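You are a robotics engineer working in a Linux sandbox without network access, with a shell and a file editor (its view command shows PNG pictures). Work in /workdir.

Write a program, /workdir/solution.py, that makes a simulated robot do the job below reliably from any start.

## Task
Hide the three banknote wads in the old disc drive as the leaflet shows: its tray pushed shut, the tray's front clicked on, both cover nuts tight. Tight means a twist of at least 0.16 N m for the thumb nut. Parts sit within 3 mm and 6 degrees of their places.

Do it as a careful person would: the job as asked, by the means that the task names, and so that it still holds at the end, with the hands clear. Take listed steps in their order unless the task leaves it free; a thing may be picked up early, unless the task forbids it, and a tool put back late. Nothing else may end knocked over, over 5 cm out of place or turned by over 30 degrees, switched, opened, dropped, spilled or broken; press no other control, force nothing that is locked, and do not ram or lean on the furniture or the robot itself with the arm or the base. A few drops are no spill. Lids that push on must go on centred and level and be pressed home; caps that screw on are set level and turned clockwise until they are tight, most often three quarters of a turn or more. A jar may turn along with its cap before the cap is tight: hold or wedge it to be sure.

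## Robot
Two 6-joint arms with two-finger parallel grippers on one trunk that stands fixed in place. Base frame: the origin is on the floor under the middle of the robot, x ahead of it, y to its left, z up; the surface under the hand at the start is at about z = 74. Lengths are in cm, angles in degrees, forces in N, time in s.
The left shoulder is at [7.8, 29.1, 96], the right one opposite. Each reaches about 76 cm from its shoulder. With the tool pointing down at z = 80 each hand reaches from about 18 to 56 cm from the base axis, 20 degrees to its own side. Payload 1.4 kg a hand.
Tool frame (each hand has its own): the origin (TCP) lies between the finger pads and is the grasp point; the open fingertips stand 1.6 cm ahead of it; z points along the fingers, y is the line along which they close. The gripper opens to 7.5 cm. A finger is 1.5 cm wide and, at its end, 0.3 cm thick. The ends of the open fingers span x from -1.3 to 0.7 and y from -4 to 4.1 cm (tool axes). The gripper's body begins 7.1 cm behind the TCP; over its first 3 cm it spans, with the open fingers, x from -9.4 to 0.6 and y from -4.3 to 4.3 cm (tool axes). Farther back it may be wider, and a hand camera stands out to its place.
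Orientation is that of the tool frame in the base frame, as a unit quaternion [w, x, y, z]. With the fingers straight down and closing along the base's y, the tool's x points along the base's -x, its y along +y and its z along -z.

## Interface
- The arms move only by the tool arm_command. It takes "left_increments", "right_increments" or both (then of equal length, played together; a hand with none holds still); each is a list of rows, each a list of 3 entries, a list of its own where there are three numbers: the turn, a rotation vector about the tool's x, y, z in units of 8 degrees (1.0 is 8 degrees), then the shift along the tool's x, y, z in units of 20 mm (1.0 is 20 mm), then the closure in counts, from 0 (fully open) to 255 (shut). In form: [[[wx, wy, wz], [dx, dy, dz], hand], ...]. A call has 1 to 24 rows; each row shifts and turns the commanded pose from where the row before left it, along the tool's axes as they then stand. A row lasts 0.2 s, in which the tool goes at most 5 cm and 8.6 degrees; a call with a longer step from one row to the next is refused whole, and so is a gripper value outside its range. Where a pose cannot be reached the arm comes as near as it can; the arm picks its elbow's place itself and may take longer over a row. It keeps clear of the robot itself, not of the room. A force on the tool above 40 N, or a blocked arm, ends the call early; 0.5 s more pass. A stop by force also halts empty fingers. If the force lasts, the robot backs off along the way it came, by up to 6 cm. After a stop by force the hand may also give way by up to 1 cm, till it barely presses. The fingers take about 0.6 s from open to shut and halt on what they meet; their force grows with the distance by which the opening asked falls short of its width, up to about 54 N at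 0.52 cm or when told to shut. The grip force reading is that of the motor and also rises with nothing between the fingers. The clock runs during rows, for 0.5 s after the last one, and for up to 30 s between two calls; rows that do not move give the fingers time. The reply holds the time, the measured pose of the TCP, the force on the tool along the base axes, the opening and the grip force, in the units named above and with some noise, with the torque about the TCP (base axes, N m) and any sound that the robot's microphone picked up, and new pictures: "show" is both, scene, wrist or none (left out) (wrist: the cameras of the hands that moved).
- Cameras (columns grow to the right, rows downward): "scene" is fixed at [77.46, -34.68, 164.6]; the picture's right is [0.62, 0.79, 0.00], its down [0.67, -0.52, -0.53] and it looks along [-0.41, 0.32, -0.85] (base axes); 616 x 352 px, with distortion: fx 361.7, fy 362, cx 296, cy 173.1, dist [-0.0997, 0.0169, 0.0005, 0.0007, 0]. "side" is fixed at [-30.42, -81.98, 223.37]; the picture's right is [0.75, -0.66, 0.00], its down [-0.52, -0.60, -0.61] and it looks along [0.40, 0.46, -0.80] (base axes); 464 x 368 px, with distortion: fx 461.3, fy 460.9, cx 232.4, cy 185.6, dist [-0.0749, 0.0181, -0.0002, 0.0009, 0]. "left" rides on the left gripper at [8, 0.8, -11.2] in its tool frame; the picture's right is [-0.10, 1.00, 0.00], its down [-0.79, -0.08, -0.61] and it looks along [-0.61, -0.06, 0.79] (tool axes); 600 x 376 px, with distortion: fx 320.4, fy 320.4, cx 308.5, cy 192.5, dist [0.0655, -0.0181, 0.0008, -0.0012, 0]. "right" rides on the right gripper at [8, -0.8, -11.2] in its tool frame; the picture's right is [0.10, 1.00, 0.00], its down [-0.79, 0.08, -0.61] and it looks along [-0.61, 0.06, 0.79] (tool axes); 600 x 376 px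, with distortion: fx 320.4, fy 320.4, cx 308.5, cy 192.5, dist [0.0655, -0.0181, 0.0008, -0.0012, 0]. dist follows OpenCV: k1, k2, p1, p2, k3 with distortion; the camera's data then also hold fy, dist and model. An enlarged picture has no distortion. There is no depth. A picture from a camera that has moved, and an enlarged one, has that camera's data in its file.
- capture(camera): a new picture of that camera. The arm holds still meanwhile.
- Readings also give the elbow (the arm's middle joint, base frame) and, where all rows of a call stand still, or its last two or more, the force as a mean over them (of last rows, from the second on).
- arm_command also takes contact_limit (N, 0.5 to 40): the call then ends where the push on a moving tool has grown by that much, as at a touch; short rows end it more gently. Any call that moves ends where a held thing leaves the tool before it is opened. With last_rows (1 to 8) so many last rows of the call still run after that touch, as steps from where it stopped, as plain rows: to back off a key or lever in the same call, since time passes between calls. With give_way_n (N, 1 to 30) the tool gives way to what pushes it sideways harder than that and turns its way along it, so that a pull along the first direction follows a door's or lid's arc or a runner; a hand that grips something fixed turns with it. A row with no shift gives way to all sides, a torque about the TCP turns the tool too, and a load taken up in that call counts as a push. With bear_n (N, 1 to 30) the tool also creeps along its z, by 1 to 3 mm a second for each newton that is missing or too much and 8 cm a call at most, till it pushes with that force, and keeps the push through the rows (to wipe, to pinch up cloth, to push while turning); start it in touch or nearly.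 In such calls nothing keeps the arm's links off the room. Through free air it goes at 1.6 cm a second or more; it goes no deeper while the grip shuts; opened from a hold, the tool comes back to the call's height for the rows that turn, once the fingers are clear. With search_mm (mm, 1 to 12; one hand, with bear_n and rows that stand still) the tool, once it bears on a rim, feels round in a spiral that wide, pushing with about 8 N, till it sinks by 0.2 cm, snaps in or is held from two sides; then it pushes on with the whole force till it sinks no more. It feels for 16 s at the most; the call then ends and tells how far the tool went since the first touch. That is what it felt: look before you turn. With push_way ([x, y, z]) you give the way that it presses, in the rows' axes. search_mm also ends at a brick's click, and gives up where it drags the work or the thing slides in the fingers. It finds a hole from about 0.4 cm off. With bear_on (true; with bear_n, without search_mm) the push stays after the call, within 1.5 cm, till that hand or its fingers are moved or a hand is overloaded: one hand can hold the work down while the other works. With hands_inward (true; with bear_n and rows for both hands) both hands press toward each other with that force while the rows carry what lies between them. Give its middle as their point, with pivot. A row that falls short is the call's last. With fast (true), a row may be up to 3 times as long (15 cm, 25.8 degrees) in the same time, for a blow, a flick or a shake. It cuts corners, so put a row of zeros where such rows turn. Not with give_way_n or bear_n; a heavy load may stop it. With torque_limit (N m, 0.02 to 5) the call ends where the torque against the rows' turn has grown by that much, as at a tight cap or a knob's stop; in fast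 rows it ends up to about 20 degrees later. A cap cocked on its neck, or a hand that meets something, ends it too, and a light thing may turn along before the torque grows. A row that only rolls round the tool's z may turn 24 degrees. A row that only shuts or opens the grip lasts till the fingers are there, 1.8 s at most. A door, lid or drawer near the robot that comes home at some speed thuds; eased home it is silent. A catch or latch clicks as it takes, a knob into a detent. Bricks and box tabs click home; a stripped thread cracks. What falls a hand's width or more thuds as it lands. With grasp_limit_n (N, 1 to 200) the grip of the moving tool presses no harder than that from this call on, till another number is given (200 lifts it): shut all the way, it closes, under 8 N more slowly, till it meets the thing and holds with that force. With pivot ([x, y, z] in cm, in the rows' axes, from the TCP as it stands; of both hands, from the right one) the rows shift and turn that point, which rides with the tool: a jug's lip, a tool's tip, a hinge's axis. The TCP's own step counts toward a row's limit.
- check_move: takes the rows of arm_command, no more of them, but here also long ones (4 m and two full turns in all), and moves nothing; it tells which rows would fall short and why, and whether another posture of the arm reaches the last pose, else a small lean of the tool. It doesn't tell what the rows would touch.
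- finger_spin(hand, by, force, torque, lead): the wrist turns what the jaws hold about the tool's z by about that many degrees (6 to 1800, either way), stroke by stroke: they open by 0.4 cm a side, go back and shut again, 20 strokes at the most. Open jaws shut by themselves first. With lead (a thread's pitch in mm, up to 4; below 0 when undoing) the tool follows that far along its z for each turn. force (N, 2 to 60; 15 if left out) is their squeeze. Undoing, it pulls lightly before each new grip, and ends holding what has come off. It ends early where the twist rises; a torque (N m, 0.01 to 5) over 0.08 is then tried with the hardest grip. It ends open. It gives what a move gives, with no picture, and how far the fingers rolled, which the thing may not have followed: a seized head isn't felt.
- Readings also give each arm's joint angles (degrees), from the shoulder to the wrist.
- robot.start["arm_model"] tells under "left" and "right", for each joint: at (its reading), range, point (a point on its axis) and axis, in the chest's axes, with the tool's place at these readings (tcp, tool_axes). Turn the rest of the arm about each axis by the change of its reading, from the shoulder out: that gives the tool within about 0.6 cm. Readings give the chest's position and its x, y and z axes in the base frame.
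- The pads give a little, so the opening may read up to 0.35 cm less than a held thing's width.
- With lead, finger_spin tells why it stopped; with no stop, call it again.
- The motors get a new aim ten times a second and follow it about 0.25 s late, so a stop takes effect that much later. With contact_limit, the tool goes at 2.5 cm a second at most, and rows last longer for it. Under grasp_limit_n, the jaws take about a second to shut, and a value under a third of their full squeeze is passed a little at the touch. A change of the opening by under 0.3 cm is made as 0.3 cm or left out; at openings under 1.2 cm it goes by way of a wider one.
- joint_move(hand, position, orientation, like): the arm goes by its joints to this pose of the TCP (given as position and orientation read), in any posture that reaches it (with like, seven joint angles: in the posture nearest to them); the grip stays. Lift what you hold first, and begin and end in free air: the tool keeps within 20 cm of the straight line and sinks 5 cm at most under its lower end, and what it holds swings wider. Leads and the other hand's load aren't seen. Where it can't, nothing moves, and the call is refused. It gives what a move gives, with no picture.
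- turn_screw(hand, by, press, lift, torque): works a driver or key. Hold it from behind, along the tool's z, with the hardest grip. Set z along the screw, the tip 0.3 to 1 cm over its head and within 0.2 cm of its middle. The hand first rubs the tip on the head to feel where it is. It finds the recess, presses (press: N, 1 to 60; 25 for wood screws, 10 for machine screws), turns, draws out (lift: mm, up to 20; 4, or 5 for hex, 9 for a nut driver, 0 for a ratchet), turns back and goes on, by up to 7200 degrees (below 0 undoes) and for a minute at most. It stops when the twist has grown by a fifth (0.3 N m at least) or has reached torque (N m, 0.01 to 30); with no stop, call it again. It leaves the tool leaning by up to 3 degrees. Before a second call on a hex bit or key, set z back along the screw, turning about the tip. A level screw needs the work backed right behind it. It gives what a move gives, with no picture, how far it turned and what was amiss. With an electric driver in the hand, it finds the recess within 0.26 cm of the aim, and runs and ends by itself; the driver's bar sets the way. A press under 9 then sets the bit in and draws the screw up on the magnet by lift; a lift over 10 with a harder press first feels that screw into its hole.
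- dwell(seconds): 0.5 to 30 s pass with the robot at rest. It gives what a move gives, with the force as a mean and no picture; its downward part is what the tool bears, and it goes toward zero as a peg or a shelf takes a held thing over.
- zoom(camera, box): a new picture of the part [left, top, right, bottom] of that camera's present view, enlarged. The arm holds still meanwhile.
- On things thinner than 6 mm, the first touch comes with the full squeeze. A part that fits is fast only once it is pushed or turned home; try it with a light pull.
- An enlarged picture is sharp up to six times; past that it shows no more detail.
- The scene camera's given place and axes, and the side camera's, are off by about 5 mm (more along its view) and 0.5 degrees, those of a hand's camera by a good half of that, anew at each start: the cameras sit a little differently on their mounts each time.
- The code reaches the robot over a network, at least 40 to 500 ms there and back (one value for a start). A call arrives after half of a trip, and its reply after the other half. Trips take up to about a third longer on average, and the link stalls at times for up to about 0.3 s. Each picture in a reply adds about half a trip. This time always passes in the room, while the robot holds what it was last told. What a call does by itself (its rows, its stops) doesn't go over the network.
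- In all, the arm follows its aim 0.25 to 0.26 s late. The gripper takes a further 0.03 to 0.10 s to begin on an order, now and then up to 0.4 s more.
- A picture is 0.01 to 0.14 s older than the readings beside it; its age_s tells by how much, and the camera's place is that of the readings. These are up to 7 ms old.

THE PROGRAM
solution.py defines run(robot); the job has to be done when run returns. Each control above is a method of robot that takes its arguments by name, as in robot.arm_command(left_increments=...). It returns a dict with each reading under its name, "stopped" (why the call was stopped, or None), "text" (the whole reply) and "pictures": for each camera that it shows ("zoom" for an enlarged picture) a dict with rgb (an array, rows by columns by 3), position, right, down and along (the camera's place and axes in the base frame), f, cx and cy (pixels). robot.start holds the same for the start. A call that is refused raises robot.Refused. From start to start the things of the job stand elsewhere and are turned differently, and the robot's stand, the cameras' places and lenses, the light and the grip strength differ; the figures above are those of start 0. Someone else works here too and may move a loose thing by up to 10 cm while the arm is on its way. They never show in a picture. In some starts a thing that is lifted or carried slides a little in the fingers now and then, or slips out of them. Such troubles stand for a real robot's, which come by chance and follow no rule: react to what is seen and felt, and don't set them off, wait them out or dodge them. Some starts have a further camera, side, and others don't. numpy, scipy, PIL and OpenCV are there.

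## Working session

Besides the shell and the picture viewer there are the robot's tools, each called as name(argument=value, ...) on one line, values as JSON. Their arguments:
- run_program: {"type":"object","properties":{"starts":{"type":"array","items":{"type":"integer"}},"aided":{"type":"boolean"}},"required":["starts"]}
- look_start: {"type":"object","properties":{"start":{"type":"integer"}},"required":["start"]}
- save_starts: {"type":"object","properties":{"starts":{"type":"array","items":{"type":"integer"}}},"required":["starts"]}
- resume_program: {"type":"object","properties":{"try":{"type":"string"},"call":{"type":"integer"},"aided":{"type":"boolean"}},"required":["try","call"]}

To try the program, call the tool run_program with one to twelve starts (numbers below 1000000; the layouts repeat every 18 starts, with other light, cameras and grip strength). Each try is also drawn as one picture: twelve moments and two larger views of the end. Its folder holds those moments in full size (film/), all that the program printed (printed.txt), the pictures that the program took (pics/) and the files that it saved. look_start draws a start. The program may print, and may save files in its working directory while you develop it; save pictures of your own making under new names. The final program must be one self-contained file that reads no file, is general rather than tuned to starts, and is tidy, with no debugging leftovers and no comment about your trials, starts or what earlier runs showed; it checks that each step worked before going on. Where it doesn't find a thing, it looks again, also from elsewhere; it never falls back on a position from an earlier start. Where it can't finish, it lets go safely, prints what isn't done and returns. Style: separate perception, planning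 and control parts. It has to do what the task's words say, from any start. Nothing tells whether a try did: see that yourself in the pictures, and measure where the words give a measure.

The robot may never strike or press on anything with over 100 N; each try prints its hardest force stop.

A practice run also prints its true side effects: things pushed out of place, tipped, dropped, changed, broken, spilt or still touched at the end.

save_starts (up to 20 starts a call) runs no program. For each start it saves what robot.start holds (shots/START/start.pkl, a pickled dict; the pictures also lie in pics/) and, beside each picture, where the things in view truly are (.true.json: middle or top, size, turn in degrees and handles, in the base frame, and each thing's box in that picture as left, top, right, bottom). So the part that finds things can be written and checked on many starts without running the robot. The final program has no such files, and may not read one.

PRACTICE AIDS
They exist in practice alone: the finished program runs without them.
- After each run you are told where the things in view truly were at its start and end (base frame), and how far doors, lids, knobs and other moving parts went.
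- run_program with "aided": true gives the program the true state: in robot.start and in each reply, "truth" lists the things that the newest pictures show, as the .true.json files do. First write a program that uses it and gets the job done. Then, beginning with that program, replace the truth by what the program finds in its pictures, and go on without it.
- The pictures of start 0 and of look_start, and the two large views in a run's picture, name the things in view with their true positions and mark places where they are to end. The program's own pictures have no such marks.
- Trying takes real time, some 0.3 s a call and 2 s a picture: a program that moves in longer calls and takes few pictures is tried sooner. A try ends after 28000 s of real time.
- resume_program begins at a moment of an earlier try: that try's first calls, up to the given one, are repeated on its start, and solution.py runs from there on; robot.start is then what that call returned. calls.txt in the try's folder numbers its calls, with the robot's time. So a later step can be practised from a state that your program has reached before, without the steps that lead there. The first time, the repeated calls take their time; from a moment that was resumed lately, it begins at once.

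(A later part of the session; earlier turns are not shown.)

```bash
cd /workdir; awk '$1>=480 && $1<=690' runs/032_start42/log.txt | grep -v "settle\|view_from" | cut -c1-200 | head -120
```

```text
 480          look left 0.69 [-0.07 -0.07 -0.02 -0.1   0.1  -0.18] wad:0.77/15 front:0.58/76[-15.10 -5.05 0.71 y0.4 t0.7] nut:0.47/6 nut:0.67/15
 480        is_upright tray front
 480        is_upright  -> True (0) 
 480        transfer tray front -> (<right p10 h90 w1.21> [0.00 -10.66 3.44 y-90.0 t0.0] True) (0) 
 480        pick tray front <right p10 h90 w1.21>
 484          look right 0.72 [ 0.04 -0.13  0.   -0.2  -0.08 -0.19] card:0.60/14 wad:0.71/48 front:0.61/66[-15.08 -5.02 0.76 y0.2 t0.4]
 486          look right 0.77 [-0.09  0.03 -0.04 -0.01  0.11  0.19] wad:0.85/30 front:0.80/50[-15.08 -5.01 0.78 y0.1 t0.3]
 490          look right 0.71 [ 0.1  -0.08  0.02 -0.07 -0.14 -0.15] wad:0.87/18 front:0.74/55[-15.08 -5.00 0.80 y0.1 t0.3]
 492          shut 25 -> None (1) (1.13, 21.1)
 494          look right 0.79 [-0.01 -0.02 -0.01 -0.05  0.02  0.01] card:0.03/1 wad:0.86/35 front*:0.77/44[-15.18 -4.83 3.09 y-0.2 t1.7]
 494        pick  -> True (14) 
 494      fetch  -> [0.00 -10.66 3.44 y-90.0 t0.0] (83) 
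 494      insert tray front [0.00 -10.66 3.79 y-90.0 t0.0] 0.15
 494        line_up tray front [0.00 -10.66 3.79 y-90.0 t0.0] [[ 0.   -0.4   2.3 ] [ 0.   -0.25  0.8 ] [ 0.    0.    0.75]]
 496          look right 0.74 [-0.02  0.02  0.07  0.1   0.    0.15] card:0.46/9 wad:0.75/99 front*:0.75/31[-0.12 -11.10 7.29 y-89.9 t0.2]
 499          look right 0.74 [ 0.06 -0.1   0.01 -0.04 -0.07 -0.12] card:0.45/7 wad:0.77/100 front*:0.77/31[0.05 -11.05 6.18 y-89.9 t0.5]
 502          look right 0.76 [ 0.03 -0.12 -0.02 -0.12 -0.01 -0.09] card:0.58/4 wad:0.85/100 front*:0.75/35[-0.05 -10.98 4.42 y-90.1 t0.6]
 502  regroup 
 504    look right 0.76 [ 0.02  0.03  0.02  0.09 -0.05  0.01] card:0.61/11 wad:0.77/99 front*:0.83/30[-0.01 -10.97 9.15 y-90.1 t0.7] cover:0.34/1
 504  click_on tray front
 504    set_on_pins tray front
 504      fetch tray front
 504        place_aside tray front -> [-15.00 -5.00 0.76 y-0.0 t0.0] (0) 
 504        set_down tray front [-15.00 -5.00 0.76 y-0.0 t0.0]
 506          look right 0.79 [-0.03 -0.06 -0.05 -0.16  0.06  0.04] card:0.00/1 wad:0.92/28 front*:0.79/44[-15.14 -5.05 2.68 y0.3 t0.5]
 515          lower [-14.99 -5.18 2.02 y90.5 t171.8] 0 0.50 -> 0.49 (7) [-0.01 -0.07 -0.49 -0.04 -0.29 -0.08]
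 515          release tray front
 519          look right 0.78 [-0.04  0.07  0.02  0.04  0.    0.19] card:0.51/19 wad:0.92/31 front:0.83/49[-14.97 -4.96 0.70 y0.1 t0.7]
 519        is_upright tray front
 519        is_upright  -> True (0) 
 519        transfer tray front -> (<right p10 h90 w1.21> [0.00 -10.66 3.44 y-90.0 t0.0] True) (0) 
 519        pick tray front <right p10 h90 w1.21>
 522          look right 0.74 [ 0.01 -0.05 -0.02 -0.11 -0.01 -0.08] card:0.60/14 wad:0.76/55 front:0.80/44[-14.97 -4.96 0.70 y0.2 t0.7]
 524          look right 0.77 [-0.    0.05  0.02  0.06 -0.06  0.14] wad:0.91/25 front:0.81/51[-14.98 -4.95 0.71 y0.1 t0.8]
 528          look right 0.71 [ 0.06 -0.16 -0.04 -0.19  0.04 -0.21] wad:0.84/19 front:0.76/57[-14.99 -4.94 0.72 y0.1 t0.8]
 531          shut 25 -> None (1) (1.11, 24.0)
 533          look right 0.79 [ 0.07  0.03  0.05  0.08 -0.16 -0.05] card:0.02/1 wad:0.85/36 front*:0.78/42[-14.94 -4.88 3.29 y0.0 t1.1]
 533        pick  -> True (14) 
 533      fetch  -> [0.00 -10.66 3.44 y-90.0 t0.0] (29) 
 533      insert tray front [0.00 -10.66 3.79 y-90.0 t0.0] 0.15
 533        line_up tray front [0.00 -10.66 3.79 y-90.0 t0.0] [[ 0.   -0.4   2.3 ] [ 0.   -0.25  0.8 ] [ 0.    0.    0.75]]
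 535          look right 0.75 [ 0.01 -0.    0.01  0.04 -0.02  0.08] card:0.49/9 wad:0.77/99 front*:0.87/40[-0.17 -10.97 7.00 y-89.9 t0.6]
 535  regroup 
 537    look right 0.75 [ 0.   -0.01  0.01 -0.   -0.01  0.03] card:0.65/12 wad:0.76/99 front*:0.86/40[-0.25 -11.03 9.29 y-89.9 t0.6] cover:0.32/2
 537  click_on tray front
 537    set_on_pins tray front
 537      fetch tray front
 537        place_aside tray front -> [-15.00 -5.00 0.76 y-0.0 t0.0] (0) 
 537        set_down tray front [-15.00 -5.00 0.76 y-0.0 t0.0]
 539          look right 0.79 [-0.03 -0.05 -0.01 -0.13  0.02  0.13] card:0.02/1 wad:0.91/25 front*:0.79/44[-15.10 -4.91 2.55 y0.5 t0.6]
 548          lower [-15.00 -5.12 2.04 y90.4 t170.6] 0 0.50 -> 0.60 (8) [-0.08 -0.06 -0.6  -0.09 -0.21  0.08]
 548          release tray front
 552          look right 0.78 [-0.06  0.05 -0.    0.04  0.06  0.12] card:0.56/19 wad:0.85/39 front:0.83/48[-14.91 -4.97 0.80 y-0.0 t0.5]
 552        is_upright tray front
 552        is_upright  -> True (0) 
 552        transfer tray front -> (<right p10 h90 w1.21> [0.00 -10.66 3.44 y-90.0 t0.0] True) (0) 
 552        pick tray front <right p10 h90 w1.21>
 555          look right 0.74 [-0.   -0.    0.   -0.01 -0.03 -0.02] card:0.60/14 wad:0.74/59 front:0.81/47[-14.91 -4.96 0.80 y0.0 t0.5]
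 557          look right 0.77 [ 0.02 -0.03 -0.01 -0.03 -0.03 -0.01] wad:0.92/28 front:0.81/54[-14.93 -4.95 0.80 y-0.0 t0.5]
 560          look right 0.74 [ 0.04 -0.06 -0.01 -0.06 -0.03 -0.09] wad:0.88/21 front:0.75/58[-14.93 -4.94 0.79 y-0.0 t0.5]
 561          shut 25 -> None (1) (1.11, 25.4)
 563          look right 0.78 [-0.02  0.01 -0.01  0.01  0.03  0.01] card:0.02/1 wad:0.87/39 front*:0.76/44[-14.83 -4.87 3.17 y-0.3 t0.6]
 563        pick  -> True (11) 
 563      fetch  -> [0.00 -10.66 3.44 y-90.0 t0.0] (26) 
 563      insert tray front [0.00 -10.66 3.79 y-90.0 t0.0] 0.15
 563        line_up tray front [0.00 -10.66 3.79 y-90.0 t0.0] [[ 0.   -0.4   2.3 ] [ 0.   -0.25  0.8 ] [ 0.    0.    0.75]]
 565          look right 0.74 [-0.01  0.02 -0.01 -0.01 -0.    0.19] card:0.47/9 wad:0.77/99 front*:0.86/39[0.20 -11.03 7.32 y-90.5 t0.6]
 565  regroup 
 567    look right 0.75 [ 0.01  0.03  0.03  0.11 -0.03 -0.  ] card:0.50/11 wad:0.77/99 front*:0.86/40[0.08 -11.11 8.79 y-90.5 t0.3] cover:0.21/1
 567  click_on tray front
 567    set_on_pins tray front
 567      fetch tray front
 567        place_aside tray front -> [-15.00 -5.00 0.76 y-0.0 t0.0] (0) 
 567        set_down tray front [-15.00 -5.00 0.76 y-0.0 t0.0]
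 569          look right 0.79 [ 0.03 -0.1  -0.03 -0.18 -0.02 -0.04] card:0.07/1 wad:0.88/33 front*:0.81/44[-15.09 -4.87 2.71 y0.2 t0.6]
 578          lower [-14.97 -5.37 2.21 y90.5 t170.7] 0 0.50 -> 0.50 (8) [-0.12 -0.03 -0.5  -0.01  0.07  0.12]
 578          release tray front
 582          look right 0.78 [-0.03  0.05  0.01  0.04  0.01  0.14] card:0.68/19 wad:0.83/43 front:0.81/51[-15.02 -5.03 0.72 y-0.4 t0.5]
 582        is_upright tray front
 582        is_upright  -> True (0) 
 582        transfer tray front -> (<right p10 h90 w1.21> [0.00 -10.66 3.44 y-90.0 t0.0] True) (0) 
 582        pick tray front <right p10 h90 w1.21>
 585          look right 0.74 [-0.05  0.06  0.01  0.09  0.06  0.11] card:0.58/14 wad:0.77/58 front:0.84/46[-15.01 -5.04 0.71 y-0.4 t0.6]
 587          look right 0.77 [ 0.01 -0.03 -0.02 -0.06 -0.01  0.01] wad:0.89/35 front:0.83/51[-15.03 -5.03 0.71 y-0.5 t0.6]
 590          look right 0.73 [ 0.03 -0.02  0.02 -0.01 -0.06  0.01] wad:0.88/19 front:0.75/54[-15.02 -5.03 0.72 y-0.5 t0.6]
 592          shut 25 -> None (1) (1.13, 21.4)
 594          look right 0.79 [-0.02 -0.01 -0.   -0.01  0.03 -0.  ] card:0.00/1 wad:0.87/38 front*:0.78/42[-14.93 -4.97 3.11 y-0.7 t0.8]
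 594        pick  -> True (12) 
 594      fetch  -> [0.00 -10.66 3.44 y-90.0 t0.0] (27) 
 594      insert tray front [0.00 -10.66 3.79 y-90.0 t0.0] 0.15
 594        line_up tray front [0.00 -10.66 3.79 y-90.0 t0.0] [[ 0.   -0.4   2.3 ] [ 0.   -0.25  0.8 ] [ 0.    0.    0.75]]
 596          look right 0.75 [ 0.   -0.    0.02  0.08  0.01  0.13] card:0.55/9 wad:0.76/99 front*:0.80/29[-0.02 -11.02 7.28 y-90.1 t0.0]
 600          look right 0.76 [ 0.02  0.02  0.01  0.04 -0.06  0.03] card:0.39/7 wad:0.78/100 front*:0.84/39[0.02 -11.11 5.98 y-90.2 t0.2]
 604          look right 0.75 [ 0.05 -0.11  0.02 -0.02 -0.04 -0.1 ] card:0.25/3 wad:0.86/100 front*:0.77/34[0.02 -11.04 4.45 y-90.2 t0.6]
 606          look right 0.76 [ 0.02 -0.05 -0.01 -0.03 -0.   -0.04] card:0.39/5 wad:0.85/100 front*:0.81/39[-0.02 -10.64 4.60 y-90.2 t0.3]
 624        lower [-0.15 -10.69 5.34 y0.4 t169.9] 7.18 -> 0.03 (18) [-0.13  0.05 -0.03  0.12  0.31  0.1 ]
 624      insert  -> True (30) 
 624      release tray front
 628      look right 0.75 [-0.05  0.1  -0.02  0.11  0.08  0.16] card:0.51/9 wad:0.77/99 front:0.81/25[0.06 -10.73 3.60 y-90.2 t0.3]
 628    press_home tray front
 631      look right 0.75 [-0.01 -0.   -0.02  0.    0.03  0.03] card:0.52/9 wad:0.78/99 front:0.82/12[0.05 -10.72 3.59 y-90.2 t0.3]
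 646        SOUND snap
 646      push [-0.19 -10.66 4.82 y-0.0 t170.0] [-0. -0. -1.] 33 0.20 -> 0.98 (13) [ 0.03  0.1  -0.98  0.35 -0.69  0.2 ]
 650      look right 0.75 [ 0.05  0.05  0.04  0.12 -0.12  0.01] card:0.58/11 wad:0.75/96 front:0.83/24[0.00 -10.69 3.52 y-90.1 t0.1] cover:0.15/1
 650  seat cover
 650    fetch cover
 650      transfer cover -> (<left p10 h-90 w1.82> [0.00 0.12 3.00 y-0.0 t0.0] True) (0) 
 650      pick cover <left p10 h-90 w1.82>
 654        look left 0.68 [-0.01 -0.04  0.06 -0.05  0.04  0.03] card:0.45/18 cover:0.88/98[2.05 25.15 -0.05 y-0.1 t0.1]
 656        look left 0.73 [-0.07  0.05  0.    0.04  0.17  0.01] cover:0.90/104[2.05 25.14 -0.04 y-0.1 t0.1]
 660        look left 0.77 [ 0.07 -0.    0.03 -0.02 -0.14  0.02] cover:0.90/106[2.03 25.14 -0.04 y-0.1 t0.1]
 662        shut 50 -> None (1) (1.97, 54.4)
 664        look left 0.70 [ 0.01  0.   -0.02  0.   -0.03  0.01] cover*:0.91/87[1.86 25.09 1.74 y-0.3 t1.2]
 664      pick  -> True (14) 
 664    fetch  -> [0.00 0.12 3.00 y-0.0 t0.0] (14) 
 664    insert cover [0.00 0.12 3.00 y-0.0 t0.0] 0.17
 664      line_up cover [0.00 0.12 3.00 y-0.0 t0.0] [[-6.   0.   3.2] [ 0.   0.   3. ] [ 0.   0.   1.5]]
 665        DROP cover [-2.89 5.09 6.39 y-0.2 t1.2]
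 667  regroup 
 670    look left 0.42 [-0.06  0.07  0.02  0.16  0.1  -0.02] card:0.01/7 wad:0.20/82 front:0.76/46
```

```bash
cd /workdir && awk '$1>=393 && $1<=450' runs/032_start44/log.txt | grep -v "settle" | cut -c1-200 | head -70;  awk '$1>=110 && $1<=137' runs/032_start45/log.txt | grep -v "settle\|view_from" | cut -c1-200
```

```text
 393          DROP tray front [-1.17 -10.13 7.58 y-101.6 t0.1]
 395  regroup 
 398    look right 0.78 [ 0.03 -0.05  0.03  0.04 -0.06 -0.09] card:0.71/16 wad:0.77/102 cover:0.09/1
 398  click_on tray front
 398    set_on_pins tray front
 398      fetch tray front
 398        recover tray front
 398          view_from [[ -4.57 -23.7    0.  ] [ -4.57   2.3    0.  ] [  4.1  -23.7    0.  ] [  4.1    2.3    0.  ]] [ -9.89 -10.7   24.14] None
 401            look right 0.78 [ 0.01 -0.04  0.03 -0.   -0.05 -0.11] card:0.79/36 wad:0.75/83 cover:0.77/16
 401          view_from  -> View (3) 
 401          find (View) tray front Scene (-0.23 -10.70) (14 21) 5.50 -> False (0) ('[-0.23 -10.70 7.62 y-93.7 t0.3]', array([ 0.05, -0.35], dtype=float32))
 401          view_from [[ -5.9  -27.7    0.  ] [ -5.9    6.3    0.  ] [  5.43 -27.7    0.  ] [  5.43   6.3    0.  ]] [-12.86 -10.7   31.57] None
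 403            look right 0.77 [-0.03  0.01 -0.02 -0.08  0.05  0.07] card:0.79/36 wad:0.89/62 cover:0.90/41
 403          view_from  -> View (2) 
 403          find (View) tray front Scene (-0.23 -10.70) (14 21) 5.50 -> False (0) ('[-0.23 -10.70 7.62 y-93.7 t0.3]', array([ 0.05, -0.35], dtype=float32))
 403          view_from [[-18.67 -17.     0.  ] [-18.67  17.     0.  ] [ -7.33 -17.     0.  ] [ -7.33  17.     0.  ]] [-25.63   0.    31.57] None
 405            look right 0.70 [-0.06 -0.07 -0.04 -0.22  0.11 -0.01] card:0.56/26 wad:0.94/54 cover:0.93/49 nut:0.68/20 nut:0.73/21
 405          view_from  -> View (2) 
 405          find (View) tray front Scene (-13 0) (14 21) 5.50 -> False (0) ('[-0.23 -10.70 7.62 y-93.7 t0.3]', array([ 0.05, -0.35], dtype=float32))
 405          view_from [[-18.67   7.     0.  ] [-18.67  41.     0.  ] [ -7.33   7.     0.  ] [ -7.33  41.     0.  ]] [-25.63  24.    31.57] None
 408            look left 0.79 [ 0.03 -0.1   0.03 -0.29 -0.13  0.14] card:0.62/11 wad:0.92/53 cover:0.96/91
 408          view_from  -> View (3) 
 408          find (View) tray front Scene (-13 24) (14 21) 5.50 -> False (0) ('[-0.23 -10.70 7.62 y-93.7 t0.3]', array([ 0.05, -0.35], dtype=float32))
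 408          view_from [[-18.67 -43.     0.  ] [-18.67  -9.     0.  ] [ -7.33 -43.     0.  ] [ -7.33  -9.     0.  ]] [-25.63 -26.    31.57] None
 411            look right 0.71 [ 0.03  0.07  0.01  0.24 -0.12 -0.02] card:0.67/16 wad:0.81/30 cover:0.64/7 nut:0.84/19 nut:0.81/18
 411          view_from  -> View (3) 
 411          find (View) tray front Scene (-13 -26) (14 21) 5.50 -> False (0) ('[-0.23 -10.70 7.62 y-93.7 t0.3]', array([ 0.05, -0.35], dtype=float32))
 411          view_from [[ -3.67 -17.     0.  ] [ -3.67  17.     0.  ] [  7.67 -17.     0.  ] [  7.67  17.     0.  ]] [-10.63   0.    31.57] None
 413            look right 0.83 [ 0.03 -0.16 -0.   -0.28 -0.02 -0.14] card:0.79/32 wad:0.95/85 cover:0.96/84
 413          view_from  -> View (2) 
 413          find (View) tray front Scene (2 0) (14 21) 5.50 -> False (0) ('[-0.23 -10.70 7.62 y-93.7 t0.3]', array([ 0.05, -0.35], dtype=float32))
 413          view_from [[-3.67  7.    0.  ] [-3.67 41.    0.  ] [ 7.67  7.    0.  ] [ 7.67 41.    0.  ]] [-10.63  24.    31.57] None
 416            look left 0.81 [-0.01 -0.04  0.19 -0.12 -0.14 -0.06] card:0.31/35 wad:0.94/47 cover:0.97/137
 416          view_from  -> View (3) 
 416          find (View) tray front Scene (2 24) (14 21) 5.50 -> False (0) ('[-0.23 -10.70 7.62 y-93.7 t0.3]', array([ 0.05, -0.35], dtype=float32))
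 416          view_from [[ -3.67 -43.     0.  ] [ -3.67  -9.     0.  ] [  7.67 -43.     0.  ] [  7.67  -9.     0.  ]] [-10.63 -26.    31.57] None
 419            look right 0.68 [ 0.02  0.02  0.05  0.23 -0.13 -0.11] wad:0.89/66
 419          view_from  -> View (3) 
 419          find (View) tray front Scene (2 -26) (14 21) 5.50 -> False (0) ('[-0.23 -10.70 7.62 y-93.7 t0.3]', array([ 0.05, -0.35], dtype=float32))
 419          find (View View View View View View) tray front Scene (-3.50 -3) (20 42) 5.50 -> True (0) ('[-0.13 -13.50 0.60 y23.4 t90.0]', array([ 0.05, -0.35], dtype=float32))
 419          TRUTH tray front [ -0.4 -13.7   2.9] yaw 180.0 tilt 98
 419        is_upright tray front
 419          inspect tray front
 419            view_from .. [-12.74 -18.96  17.78]
 421              look right 0.54 [ 0.06 -0.05  0.04 -0.02 -0.16 -0.07] card:0.75/13 wad:0.78/69 front:0.20/73[-0.05 -13.48 0.60 y23.7 t90.0]
 421            view_from  -> View (2) 
 421            view_from .. [11.39 -3.28 17.78]
 421            view_from .. [-16.73 -15.46  14.68]
 423              look right 0.57 [ 0.09 -0.1   0.01 -0.11 -0.14 -0.2 ] wad:0.89/70 front:0.07/34[-1.10 -8.73 0.61 y11.6 t90.0]
 423            view_from  -> View (2) 
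 423            view_from .. [12.91  4.84 14.69]
 423  regroup 
 425    look right 0.66 [-0.04  0.07 -0.02  0.06  0.05  0.22] card:0.27/21 wad:0.86/84
 425  click_on tray front
 425    set_on_pins tray front
 425      fetch tray front
 425        recover tray front
 425          view_from [[ -6.93 -14.88   0.  ] [ -6.93  11.12   0.  ] [  1.73 -14.88   0.  ] [  1.73  11.12   0.  ]] [-12.26  -1.88  24.14] None
 427            look right 0.72 [ 0.03 -0.07  0.04 -0.1  -0.08 -0.11] card:0.72/37 wad:0.96/92 cover:0.95/60
 427          view_from  -> View (2) 
 427          find (View) tray front Scene (-2.60 -1.88) (14 21) 5.50 -> False (0) ('[-2.60 -1.88 0.60 y11.4 t90.0]', array([ 0.05, -0.35], dtype=float32))
 427          view_from [[ -8.27 -18.88   0.  ] [ -8.27  15.12   0.  ] [  3.07 -18.88   0.  ] [  3.07  15.12   0.  ]] [-15.23  -1.88  31.57] None
 429            look right 0.75 [-0.04  0.01 -0.01 -0.01  0.06  0.11] card:0.63/39 wad:0.94/72 cover:0.96/92
 429          view_from  -> View (2) 
 429          find (View) tray front Scene (-2.60 -1.88) (14 21) 5.50 -> False (0) ('[-2.60 -1.88 0.60 y11.4 t90.0]', array([ 0.05, -0.35], dtype=float32))
 429          view_from [[-18.67 -17.     0.  ] [-18.67  17.     0.  ] [ -7.33 -17.     0.  ] [ -7.33  17.     0.  ]] [-25.63   0.    31.57] None
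 431            look right 0.70 [-0.05 -0.07 -0.03 -0.23  0.08  0.01] card:0.58/26 wad:0.95/54 cover:0.93/48 nut:0.68/20 nut:0.75/21
 431          view_from  -> View (2) 
 431          find (View) tray front Scene (-13 0) (14 21) 5.50 -> False (0) ('[-2.60 -1.88 0.60 y11.4 t90.0]', array([ 0.05, -0.35], dtype=float32))
 431          view_from [[-18.67   7.     0.  ] [-18.67  41.     0.  ] [ -7.33   7.     0.  ] [ -7.33  41.     0.  ]] [-25.63  24.    31.57] None
 110        DROP thick wad [-0.58 12.46 7.93 y-0.1 t0.6]
 112  regroup 
 115    look left 0.75 [-0.04 -0.03 -0.    0.08  0.01 -0.06] wad:0.92/85 cover:0.83/59
 115  seat thick wad
 115    fetch thick wad
 115      recover thick wad
 118          look left 0.84 [-0.01  0.01  0.04  0.17 -0.11 -0.06] wad:0.94/69 cover:0.93/82
 118        find (View) thick wad Scene (0.19 9.15) (14 21) 5.50 -> False (0) ('[0.19 9.15 7.78 y-0.2 t0.3]', array([ 0.1 , -0.56], dtype=float32))
 120          look left 0.85 [ 0.01  0.13 -0.05  0.16  0.12  0.3 ] wad:0.94/72 card:0.68/11 cover:0.96/113
 120        find (View) thick wad Scene (0.19 9.15) (14 21) 5.50 -> False (0) ('[0.19 9.15 7.78 y-0.2 t0.3]', array([ 0.1 , -0.56], dtype=float32))
 123          look right 0.78 [-0.1  -0.17 -0.2  -0.49  0.24 -0.08] wad:0.93/47 card:0.63/68 front:0.88/65 cover:0.94/48 nut:0.75/20 nut:0.79/22
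 123        find (View) thick wad Scene (-13 0) (14 21) 5.50 -> False (0) ('[0.19 9.15 7.78 y-0.2 t0.3]', array([ 0.1 , -0.56], dtype=float32))
 126          look left 0.75 [ 0.06  0.03 -0.01  0.06 -0.15  0.1 ] wad:0.91/51 front:0.85/56 cover:0.95/73
 126        find (View) thick wad Scene (-13 24) (14 21) 5.50 -> False (0) ('[0.19 9.15 7.78 y-0.2 t0.3]', array([ 0.1 , -0.56], dtype=float32))
 129          look right 0.75 [ 0.12 -0.03  0.02  0.29 -0.18 -0.25] wad:0.83/28 card:0.53/70 wad:0.84/59 front:0.90/41 cover:0.48/7 nut:0.87/19 nut:0.80/18
 129        find (View) thick wad Scene (-13 -26) (14 21) 5.50 -> False (0) ('[0.19 9.15 7.78 y-0.2 t0.3]', array([ 0.1 , -0.56], dtype=float32))
 131          look right 0.88 [-0.3  -0.29 -0.31 -0.42  0.57 -0.2 ] wad:0.96/69 card:0.48/29 cover:0.95/84
 131        find (View) thick wad Scene (2 0) (14 21) 5.50 -> False (0) ('[0.19 9.15 7.78 y-0.2 t0.3]', array([ 0.1 , -0.56], dtype=float32))
 134          look left 0.85 [-0.03  0.13 -0.03  0.03  0.08  0.03] wad:0.91/35 cover:0.97/113
 134        find (View) thick wad Scene (2 24) (14 21) 5.50 -> False (0) ('[0.19 9.15 7.78 y-0.2 t0.3]', array([ 0.1 , -0.56], dtype=float32))
 137          look right 0.86 [ 0.34  0.29  0.09  0.26 -0.54  0.09] wad:0.88/67 card:0.78/162
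 137        find (View) thick wad Scene (2 -26) (14 21) 5.50 -> False (0) ('[0.19 9.15 7.78 y-0.2 t0.3]', array([ 0.1 , -0.56], dtype=float32))
 137        find (View View View View View View) thick wad Scene (-3.50 -3) (20 42) 5.50 -> False (0) ('[0.19 9.15 7.78 y-0.2 t0.3]', array([ 0.1 , -0.56], dtype=float32))
 137        TRUTH green banknote wad [-0.1 11.8  2.5] yaw 85.0 tilt 90
 137        TRUTH green banknote wad [-0.1 -4.4  0.8] yaw 0.0 tilt 0
 137  regroup 
```

```bash
cd /workdir && wc -l src/*.py && cat build.sh mk.sh && ls runs | tail -20
```

```text
   123 src/a_base.py
    99 src/b_shape.py
   163 src/c_models.py
   362 src/d_track.py
    64 src/e_filter.py
   367 src/f_find.py
   255 src/g_plan.py
   224 src/h_arm.py
   493 src/i_job.py
  2150 total
#!/bin/bash
# build.sh [experiment files]: solution.py = src + extra files
cd /workdir && cat src/*.py "$@" > solution.py && python3 -c "import ast;ast.parse(open('solution.py').read())" && wc -l solution.py
#!/bin/bash
# mk.sh [-r run_dir step] ['python text'] : debug build, optionally resuming at a step of an earlier run
cd /workdir; : > v/extra.py
if [ "$1" = -r ]; then python3 - $2 $3 <<'PY'
import pickle,sys,base64
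S=pickle.load(open(f'runs/{sys.argv[1]}/rec.pkl','rb'))['check'][int(sys.argv[2])]
open('v/extra.py','w').write('\nRESUME = %r\n'%base64.b64encode(pickle.dumps(S)));print('resume at call',S['n'])
PY
shift 3; fi
echo "$1" >> v/extra.py
./build.sh $EXP v/extra.py exp/debug.py
029_start1
029_start10
029_start12
029_start13
029_start2
029_start4
030_start37
030_start40
030_start46
030_start49
031_start36
031_start38
031_start39
031_start41
031_start48
031_start49
032_start42
032_start43
032_start44
032_start45
```

```bash
cd /workdir && sed -n 1,420p src/i_job.py
```

```text
# ======================================================================================================================
# The job
# ======================================================================================================================

class Unfinished(Exception):
    """A step could not be done."""


class Job:
    PARKING = np.array([0.0, -20, 90, 78, 90, 0])
    BOARD_MIDDLE, BOARD_REACH = (-3.5, -3), (20, 42)

    def __init__(self, robot):
        pictures = robot.start["pictures"]
        self.robot, self.scene = robot, Scene(make_parts())
        self.world, _ = locate_board(pictures["scene"], self.scene)
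        self.arms = [Arm(robot, name, self.world) for name in ("left", "right")]
        self.eyes = {arm: Eye(arm, other, self.scene, pictures[arm.name]) for arm, other in (self.arms, self.arms[::-1])}
        self.planner = Planner(self.arms, self.scene)
        self.parked = set()
        for arm, eye in self.eyes.items():
            eye.look(pictures[arm.name])

    def steps(self):
        first, second, card, slim, front, cover, near_nut, far_nut = self.scene.parts
        return [("finding the parts", self.survey),
                ("first thick wad into its pocket", lambda: self.seat(first)),
                ("second thick wad into its pocket", lambda: self.seat(second)),
                ("circuit card onto its posts", lambda: self.seat(card)),
                ("tray pushed shut", self.shut_tray),
                ("slim wad into the tray", lambda: self.seat(slim)),
                ("tray front clicked on", lambda: self.click_on(front)),
                ("cover on", lambda: self.seat(cover)),
                ("first nut tight", lambda: self.screw_on(near_nut)),
                ("second nut tight", lambda: self.screw_on(far_nut))]

    def persist(self, step):
        """Does a step, taking it up again after each mishap."""
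        for attempt in range(9):
            try:
                if attempt:
                    self.regroup()
                return step()
            except Mishap as mishap:
                print(f"Starting over: {mishap}")
        raise Unfinished("it went wrong again and again")

    def regroup(self):
        """Lifts the hands clear after a mishap and makes sure of where the board is."""
        for arm in self.arms:
            part = self.load(arm)
            if part and self.has_left(part):
                arm.open(part.grasp.wide)
                part.pose, part.grasp, part.missed = arm.tool @ part.pose, None, True
            elif part is None and arm.closure == 255 and arm.opening > 0.5:
                arm.open(arm.opening + 1)
            if arm not in self.parked:
                arm.glide(raised(arm.tool, max(0.0, 11 - arm.tool[2, 3])))
                if not self.eyes[arm].look(arm.picture()):
                    self.get_bearings()

    def get_bearings(self):
        for arm in self.arms:
            self.park(arm)
        world, match = locate_board(self.robot.capture(camera="scene")["pictures"]["scene"], self.scene)
        world = world if match > 0.4 else self.world
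        for arm in self.arms:
            arm.filter.follow_board(inverse(self.world) @ world, 0.8, 1.0)
            self.eyes[arm].look(arm.picture())
        self.world = world

    # Moving and looking

    def look(self, arm):
        part = self.load(arm)
        if part and self.has_left(part):
            raise Mishap(f"the {part.name} has left the fingers")
        if not self.eyes[arm].look(arm.picture()):
            raise Mishap("the drive is not seen where it should be")
        return self.eyes[arm].view

    def load(self, arm):
        return next((part for part in self.scene.parts if part.holder is arm), None)

    @staticmethod
    def has_left(part):
        return "left the tool" in (part.holder.reply["stopped"] or "") or part.holder.opening < part.grasp.width - 0.6

    def park(self, arm):
        if arm not in self.parked:
            arm.follow(self.planner.route(arm, arm.filter.tool(self.PARKING), self.load(arm)))
            self.parked.add(arm)

    def travel(self, arm, target, alone=True):
        """Takes an arm to a pose over the board, by default with the other one out of its way."""
        for other in self.arms:
            if other is not arm and alone:
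                self.park(other)
        self.parked.discard(arm)
        arm.follow(self.planner.route(arm, target, self.load(arm)))

    def view_from(self, points, eye, arms=None):
        """Looks at these points from eye with whichever hand suits. Returns the view, or None."""
        arm, tool = self.planner.viewpoint(points, np.array(eye, float), arms)
        if arm is None:
            return None
        self.travel(arm, tool, alone=arms is None)
        if arm.closure:
            arm.open(WIDEST)
        return self.look(arm)

    def view_round(self, x, y, distance, arms=None):
        """Looks at the board round a place."""
        for back in (0.4, 0.7, 1.0):
            eye = (x, y, 0) + unit(np.array([-back, 0, 1])) * distance
            view = self.view_from(grid((x - distance / 6, x + distance / 6), (y - distance / 2, y + distance / 2), [0]), eye, arms)
            if view is not None:
                return [view]
        return []

    def survey(self):
        first, second, card, slim, front, cover, *nuts = self.scene.parts
        views = [eye.view for eye in self.eyes.values() if eye.match >= 0.4]
        for x, last in ((-12, False), (2, False), (-9, True)):
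            for arm, y in zip(self.arms, (19, -22)):
                views += self.view_round(x, y, 36, [arm])
            for part in (cover, card, first, second, slim, front, *nuts):
                if part.pose is None:
                    find(views, part, self.scene, self.BOARD_MIDDLE, self.BOARD_REACH, wary=not last)
            views, missing = [], [part.name for part in self.scene.parts if part.pose is None]
            if not missing:
                break
        else:
            raise Unfinished("not found: " + ", ".join(missing))
        sort_wads(first, second, slim)
        self.scene.stands = [card.stand(), slim.stand()]

    def spot(self, arm, part):
        """Looks for a lying part where it should be, and then round about. Returns whether it was seen."""
        view = self.look(arm)
        if not part.seen:
            part.missed = not find([view], part, self.scene, part.pose[:2, 3], 12, 5.5)
        return part.seen

    def recover(self, part):
        """Looks round the place where a part last was, and then all over the board."""
        views = []
        for x, y, distance in [(*part.pose[:2, 3], 26), (*part.pose[:2, 3], 34), *grid((-13, 2), (0, 24, -26), [34])]:
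            new = self.view_round(x, y, distance)
            if find(new, part, self.scene, (x, y), (14, 21), 5.5):
                return
            views += new
        if not find(views, part, self.scene, self.BOARD_MIDDLE, self.BOARD_REACH, 5.5, wary=False):
            raise Unfinished(f"the {part.name} was lost from sight")

    # Picking and putting

    @staticmethod
    def grip(part, grasp, place):
        """Shuts the fingers on a part that is at this place. Returns whether they have it."""
        arm = grasp.arm
        in_hand = inverse(arm.tool) @ place
        arm.shut(part.squeeze)
        if not grasp.fits(arm.opening):
            arm.open(grasp.wide)
            return False
        part.pose = shifted(in_hand, (0, -(in_hand @ grasp.tool)[1, 3], 0))
        part.grasp, part.doubt, part.last_view, part.slid = grasp, part.doubt + spread(0.04, 0.8), None, False
        return True

    def pick(self, part, grasp):
        """Takes hold of a part. Returns whether the hand has it."""
        arm, planned = grasp.arm, part.body().corners()

        def still_there():
            shift = abs(part.body().corners() - planned).max() if self.spot(arm, part) else np.inf
            return shift < 0.4 or (shift < 1.5 and grasp.is_free(self.scene, part, part.pose, grasp.wide))

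        self.travel(arm, raised(part.pose @ grasp.tool, 6))
        if arm.closure:
            arm.open(WIDEST)
        if not still_there():
            return False
        if not grasp.is_free(self.scene, part, raised(part.pose, 1), WIDEST):
            arm.open(grasp.wide)
        arm.glide(raised(part.pose @ grasp.tool, 2.0))
        if not still_there():
            return False
        arm.open(grasp.wide)
        arm.settle(raised(part.pose @ grasp.tool, 1.8), 0.15)
        arm.glide(raised(part.pose @ grasp.tool, 0.3), 0.5)
        if not still_there():
            return False
        arm.settle(part.pose @ grasp.tool, 0.09, 2.0)
        if not self.grip(part, grasp, part.pose):
            return False
        arm.glide(raised(arm.tool, 2.5), 0.5)
        self.look(arm)
        return True

    def release(self, part):
        """Opens the fingers and draws them up."""
        arm = part.holder
        arm.relax()
        arm.open(part.grasp.loose)
        part.pose, part.grasp, part.doubt = arm.tool @ part.pose, None, spread(0.15, 1.5)
        arm.glide(raised(arm.tool, 3), 0.5)

    def set_down(self, part, place):
        """Lays a held part on the board."""
        arm = part.holder
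        if place is None:
            raise Unfinished(f"there is no place to lay the {part.name} down")
        self.travel(arm, raised(place, 2) @ inverse(part.pose))
        self.look(arm)
        arm.settle(raised(place, 0.8) @ inverse(part.pose), 0.15, part.radius, 3)
        arm.lower(raised(place, -0.15 - 0.4 * part.slid) @ inverse(part.pose), 0, 0.5)
        self.release(part)
        self.spot(arm, part)

    def fetch(self, part):
        """Gets a part into a hand that can put it in, with stops to change the grasp. Returns its goal."""
        for _ in range(8):
            if part.holder:
                goal = self.planner.goal_in_hand(part)
                if goal is not None:
                    return goal
                self.set_down(part, self.planner.place_aside(part))
            if part.missed:
                self.recover(part)
            if part.shape is FRONT and not self.is_upright(part):
                self.turn_over(part)
                continue
            grasp, place, final = self.planner.transfer(part)
            if grasp is None:
                raise Unfinished(f"no hand can bring the {part.name} to its place")
            if self.pick(part, grasp):
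                if final:
                    return place
                self.set_down(part, place)
        raise Mishap(f"the {part.name} could not be picked up")

    def line_up(self, part, place, approach):
        """Carries a held part by these offsets from its place and holds it just over it."""
        arm = part.holder

        def tool(offset):
            if part.is_unsure():
                raise Mishap(f"the {part.name} has slid in the fingers")
            return shifted(place, offset) @ inverse(part.pose)

        if len(approach) > 1:
            self.travel(arm, raised(tool(approach[0]), 1))
        for offset in approach:
            self.look(arm)
            arm.settle(tool(offset), 0.15, part.radius, 3)
        for _ in range(3):
            self.look(arm)
            if arm.aside(offset_between(arm.tool, tool(approach[-1])), part.radius) < 0.07:
                break
            arm.settle(tool(approach[-1]), 0.06, part.radius)

    def insert(self, part, place, depth):
        """Lowers a held part into its place, if need be a few times. Returns whether it came within depth of it."""
        arm = part.holder
        for attempt in range(10):
            aim = shifted(place, spiral(attempt, 0.06))
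            self.line_up(part, aim, part.approach[-1 if attempt else 0:])
            if arm.lower(raised(aim, -0.1) @ inverse(part.pose), part.radius) - 0.1 < depth:
                return True
            arm.glide(raised(arm.tool, 0.6), 0.5)
        return False

    @staticmethod
    def is_seated(part, within=0.28):
        if part.holder or part.missed or not part.seen:
            return False
        return abs(part.body().corners() - apply(part.goals(yaw_of(part.pose))[0], part.shape.corners)).max() < within

    def seat(self, part):
        for _ in range(4):
            place, arm = self.fetch(part), part.holder
            if self.insert(part, place, 0.17):
                self.release(part)
                self.spot(arm, part)
                if self.is_seated(part):
                    return
            else:
                self.set_down(part, self.planner.place_aside(part))
        raise Unfinished(f"the {part.name} does not sit in its place")

    # The tray and its front

    def shut_tray(self):
        for _ in range(3):
            start, end = (pose((0, y, 2.1)) for y in (-12.3 - self.scene.tray_out, -10.9))
            grasp = self.planner.poke([start, end], (0,))
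            arm = grasp.arm
            self.travel(arm, raised(start, 5) @ grasp.tool)
            self.look(arm)
            arm.open(0)
            arm.glide(start @ grasp.tool)
            self.look(arm)
            left = arm.push(end @ grasp.tool, (0, 1, 0), 12)
            arm.relax()
            self.scene.tray_out = max(0.0, left - 0.4)
            arm.glide(shifted(arm.tool, (0, -1.5, 0)))
            arm.glide(raised(arm.tool, 6))
            arm.open(WIDEST)
            self.scene.tray_out, match = find_tray(self.look(arm), self.scene)
            if match > 0.45 and self.scene.tray_out < 0.2:
                return
        raise Unfinished("the tray does not stay shut")

    def inspect(self, front):
        """Looks at the front from its sides to tell which way up it lies."""
        across, fits = turn(z=wrap(yaw_of(front.pose), 180)) @ (-1, 0, 0), []
        for side in (0.8, -0.8, 1.2, -1.2):
            view = self.view_from(front.body().corners(), front.pose[:3, 3] + unit(across * side + UP) * 22)
            if view is not None:
                front.pose = fit_lengthwise(view, front, self.scene, front.pose).pose
                middle = front.pose[:2, 3]
                place = flat_pose(*middle, self.scene.surface(middle[None], front)[0], yaw_of(front.pose))
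                fits.append(fit_any_way_up(view, front, self.scene, place))
                evidence = np.sum([[body.evidence for body in row] for row in fits], axis=0)
                if np.diff(np.sort(evidence))[-1] > 10 and len(fits) > 1:
                    break
        best = max((row[evidence.argmax()] for row in fits), key=lambda body: body.evidence, default=None)
        if best is None or best.match < 0.55:
            front.missed = True
            raise Mishap("the tray front is not seen where it was")
        front.pose, front.seen, front.inspected = best.pose, True, True
        front.doubt = front.lying_spread(front.pose, 0.25, 0.05, 0.2, 1.5)

    def is_upright(self, front):
        if not front.inspected:
            self.inspect(front)
        return front.rest_at(front.pose) is UPRIGHT

    def turn_over(self, front):
        """Picks the lying front up and passes it to the other hand, which holds it a quarter turn further round."""
        give, take, place = self.planner.turn_over(front)
        if give is None:
            raise Unfinished("the hands cannot stand the tray front up")
        if not self.pick(front, give) or take is None:
            return
        self.travel(give.arm, place @ inverse(front.pose))
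        self.look(give.arm)
        place, arm = give.arm.tool @ front.pose, take.arm
        self.travel(arm, place @ take.tool @ pose((0, 0, -10)), alone=False)
        try:
            arm.open(take.wide + 1)
            for back in (5, 2.2):
                self.look(arm)
                arm.glide(place @ take.tool @ pose((0, 0, -back)))
                place = find_in_air(self.look(arm), front, self.scene, place)
            arm.glide(place @ take.tool, 0.5)
            arm.settle(place @ take.tool, 0.12, 2, 4)
            front.doubt = spread(0.2, 1.5)
            self.grip(front, take, place)
        finally:
            spare = give if front.grasp is take else take
            spare.arm.open(spare.wide + 1)
            spare.arm.glide(spare.arm.tool @ pose((0, 0, -10)), 0.7)
            self.park(spare.arm)
        self.look(front.holder)

    def set_on_pins(self, front):
        place, arm = self.fetch(front), front.holder
        arm.snapped = False
        if self.insert(front, raised(place, 0.35), 0.15):
            self.release(front)
            self.spot(arm, front)
        else:
            self.set_down(front, self.planner.place_aside(front))

    def press_home(self, front):
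        top = raised(pose(front.goal[:3, 3]), 0.76)
        grasp = self.planner.poke([top], (0,))
        arm = grasp.arm
        self.travel(arm, raised(top, 2.5) @ grasp.tool)
        arm.open(0)
        self.look(arm)
        arm.settle(raised(top, 1.0) @ grasp.tool, 0.1, 1)
        arm.push(raised(top, -1) @ grasp.tool, -UP, 33, 0.2)
        arm.relax()
        arm.glide(raised(arm.tool, 4))
        arm.open(WIDEST)
        front.doubt = spread(0.3, 2)
        self.spot(arm, front)

    def click_on(self, front):
        for _ in range(6):
            if not self.is_seated(front, 0.55):
                self.set_on_pins(front)
            elif any(arm.snapped for arm in self.arms):
                return
            else:
                self.press_home(front)
        raise Unfinished("the tray front does not click on")

    # The nuts

    def try_thread(self, nut, place):
        """Sets the held nut on its stud and turns it a little. Returns whether the thread has taken it."""
        arm, grip = nut.holder, inverse(nut.pose)
        try:
            arm.lower(raised(place, THREAD_LENGTH - 0.1) @ grip, 0, 0.06)
            for angle in np.linspace(0, FIRST_TURN, 8):
                arm.bear(place @ flat_pose(0, 0, 0, angle) @ grip, 0.03, 3)
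        except Mishap:
            if self.has_left(nut):
                raise
        return arm.is_tied()

    def start_thread(self, nut):
        for attempt in range(16):
            fresh, place = nut.holder is None, self.fetch(nut)
```

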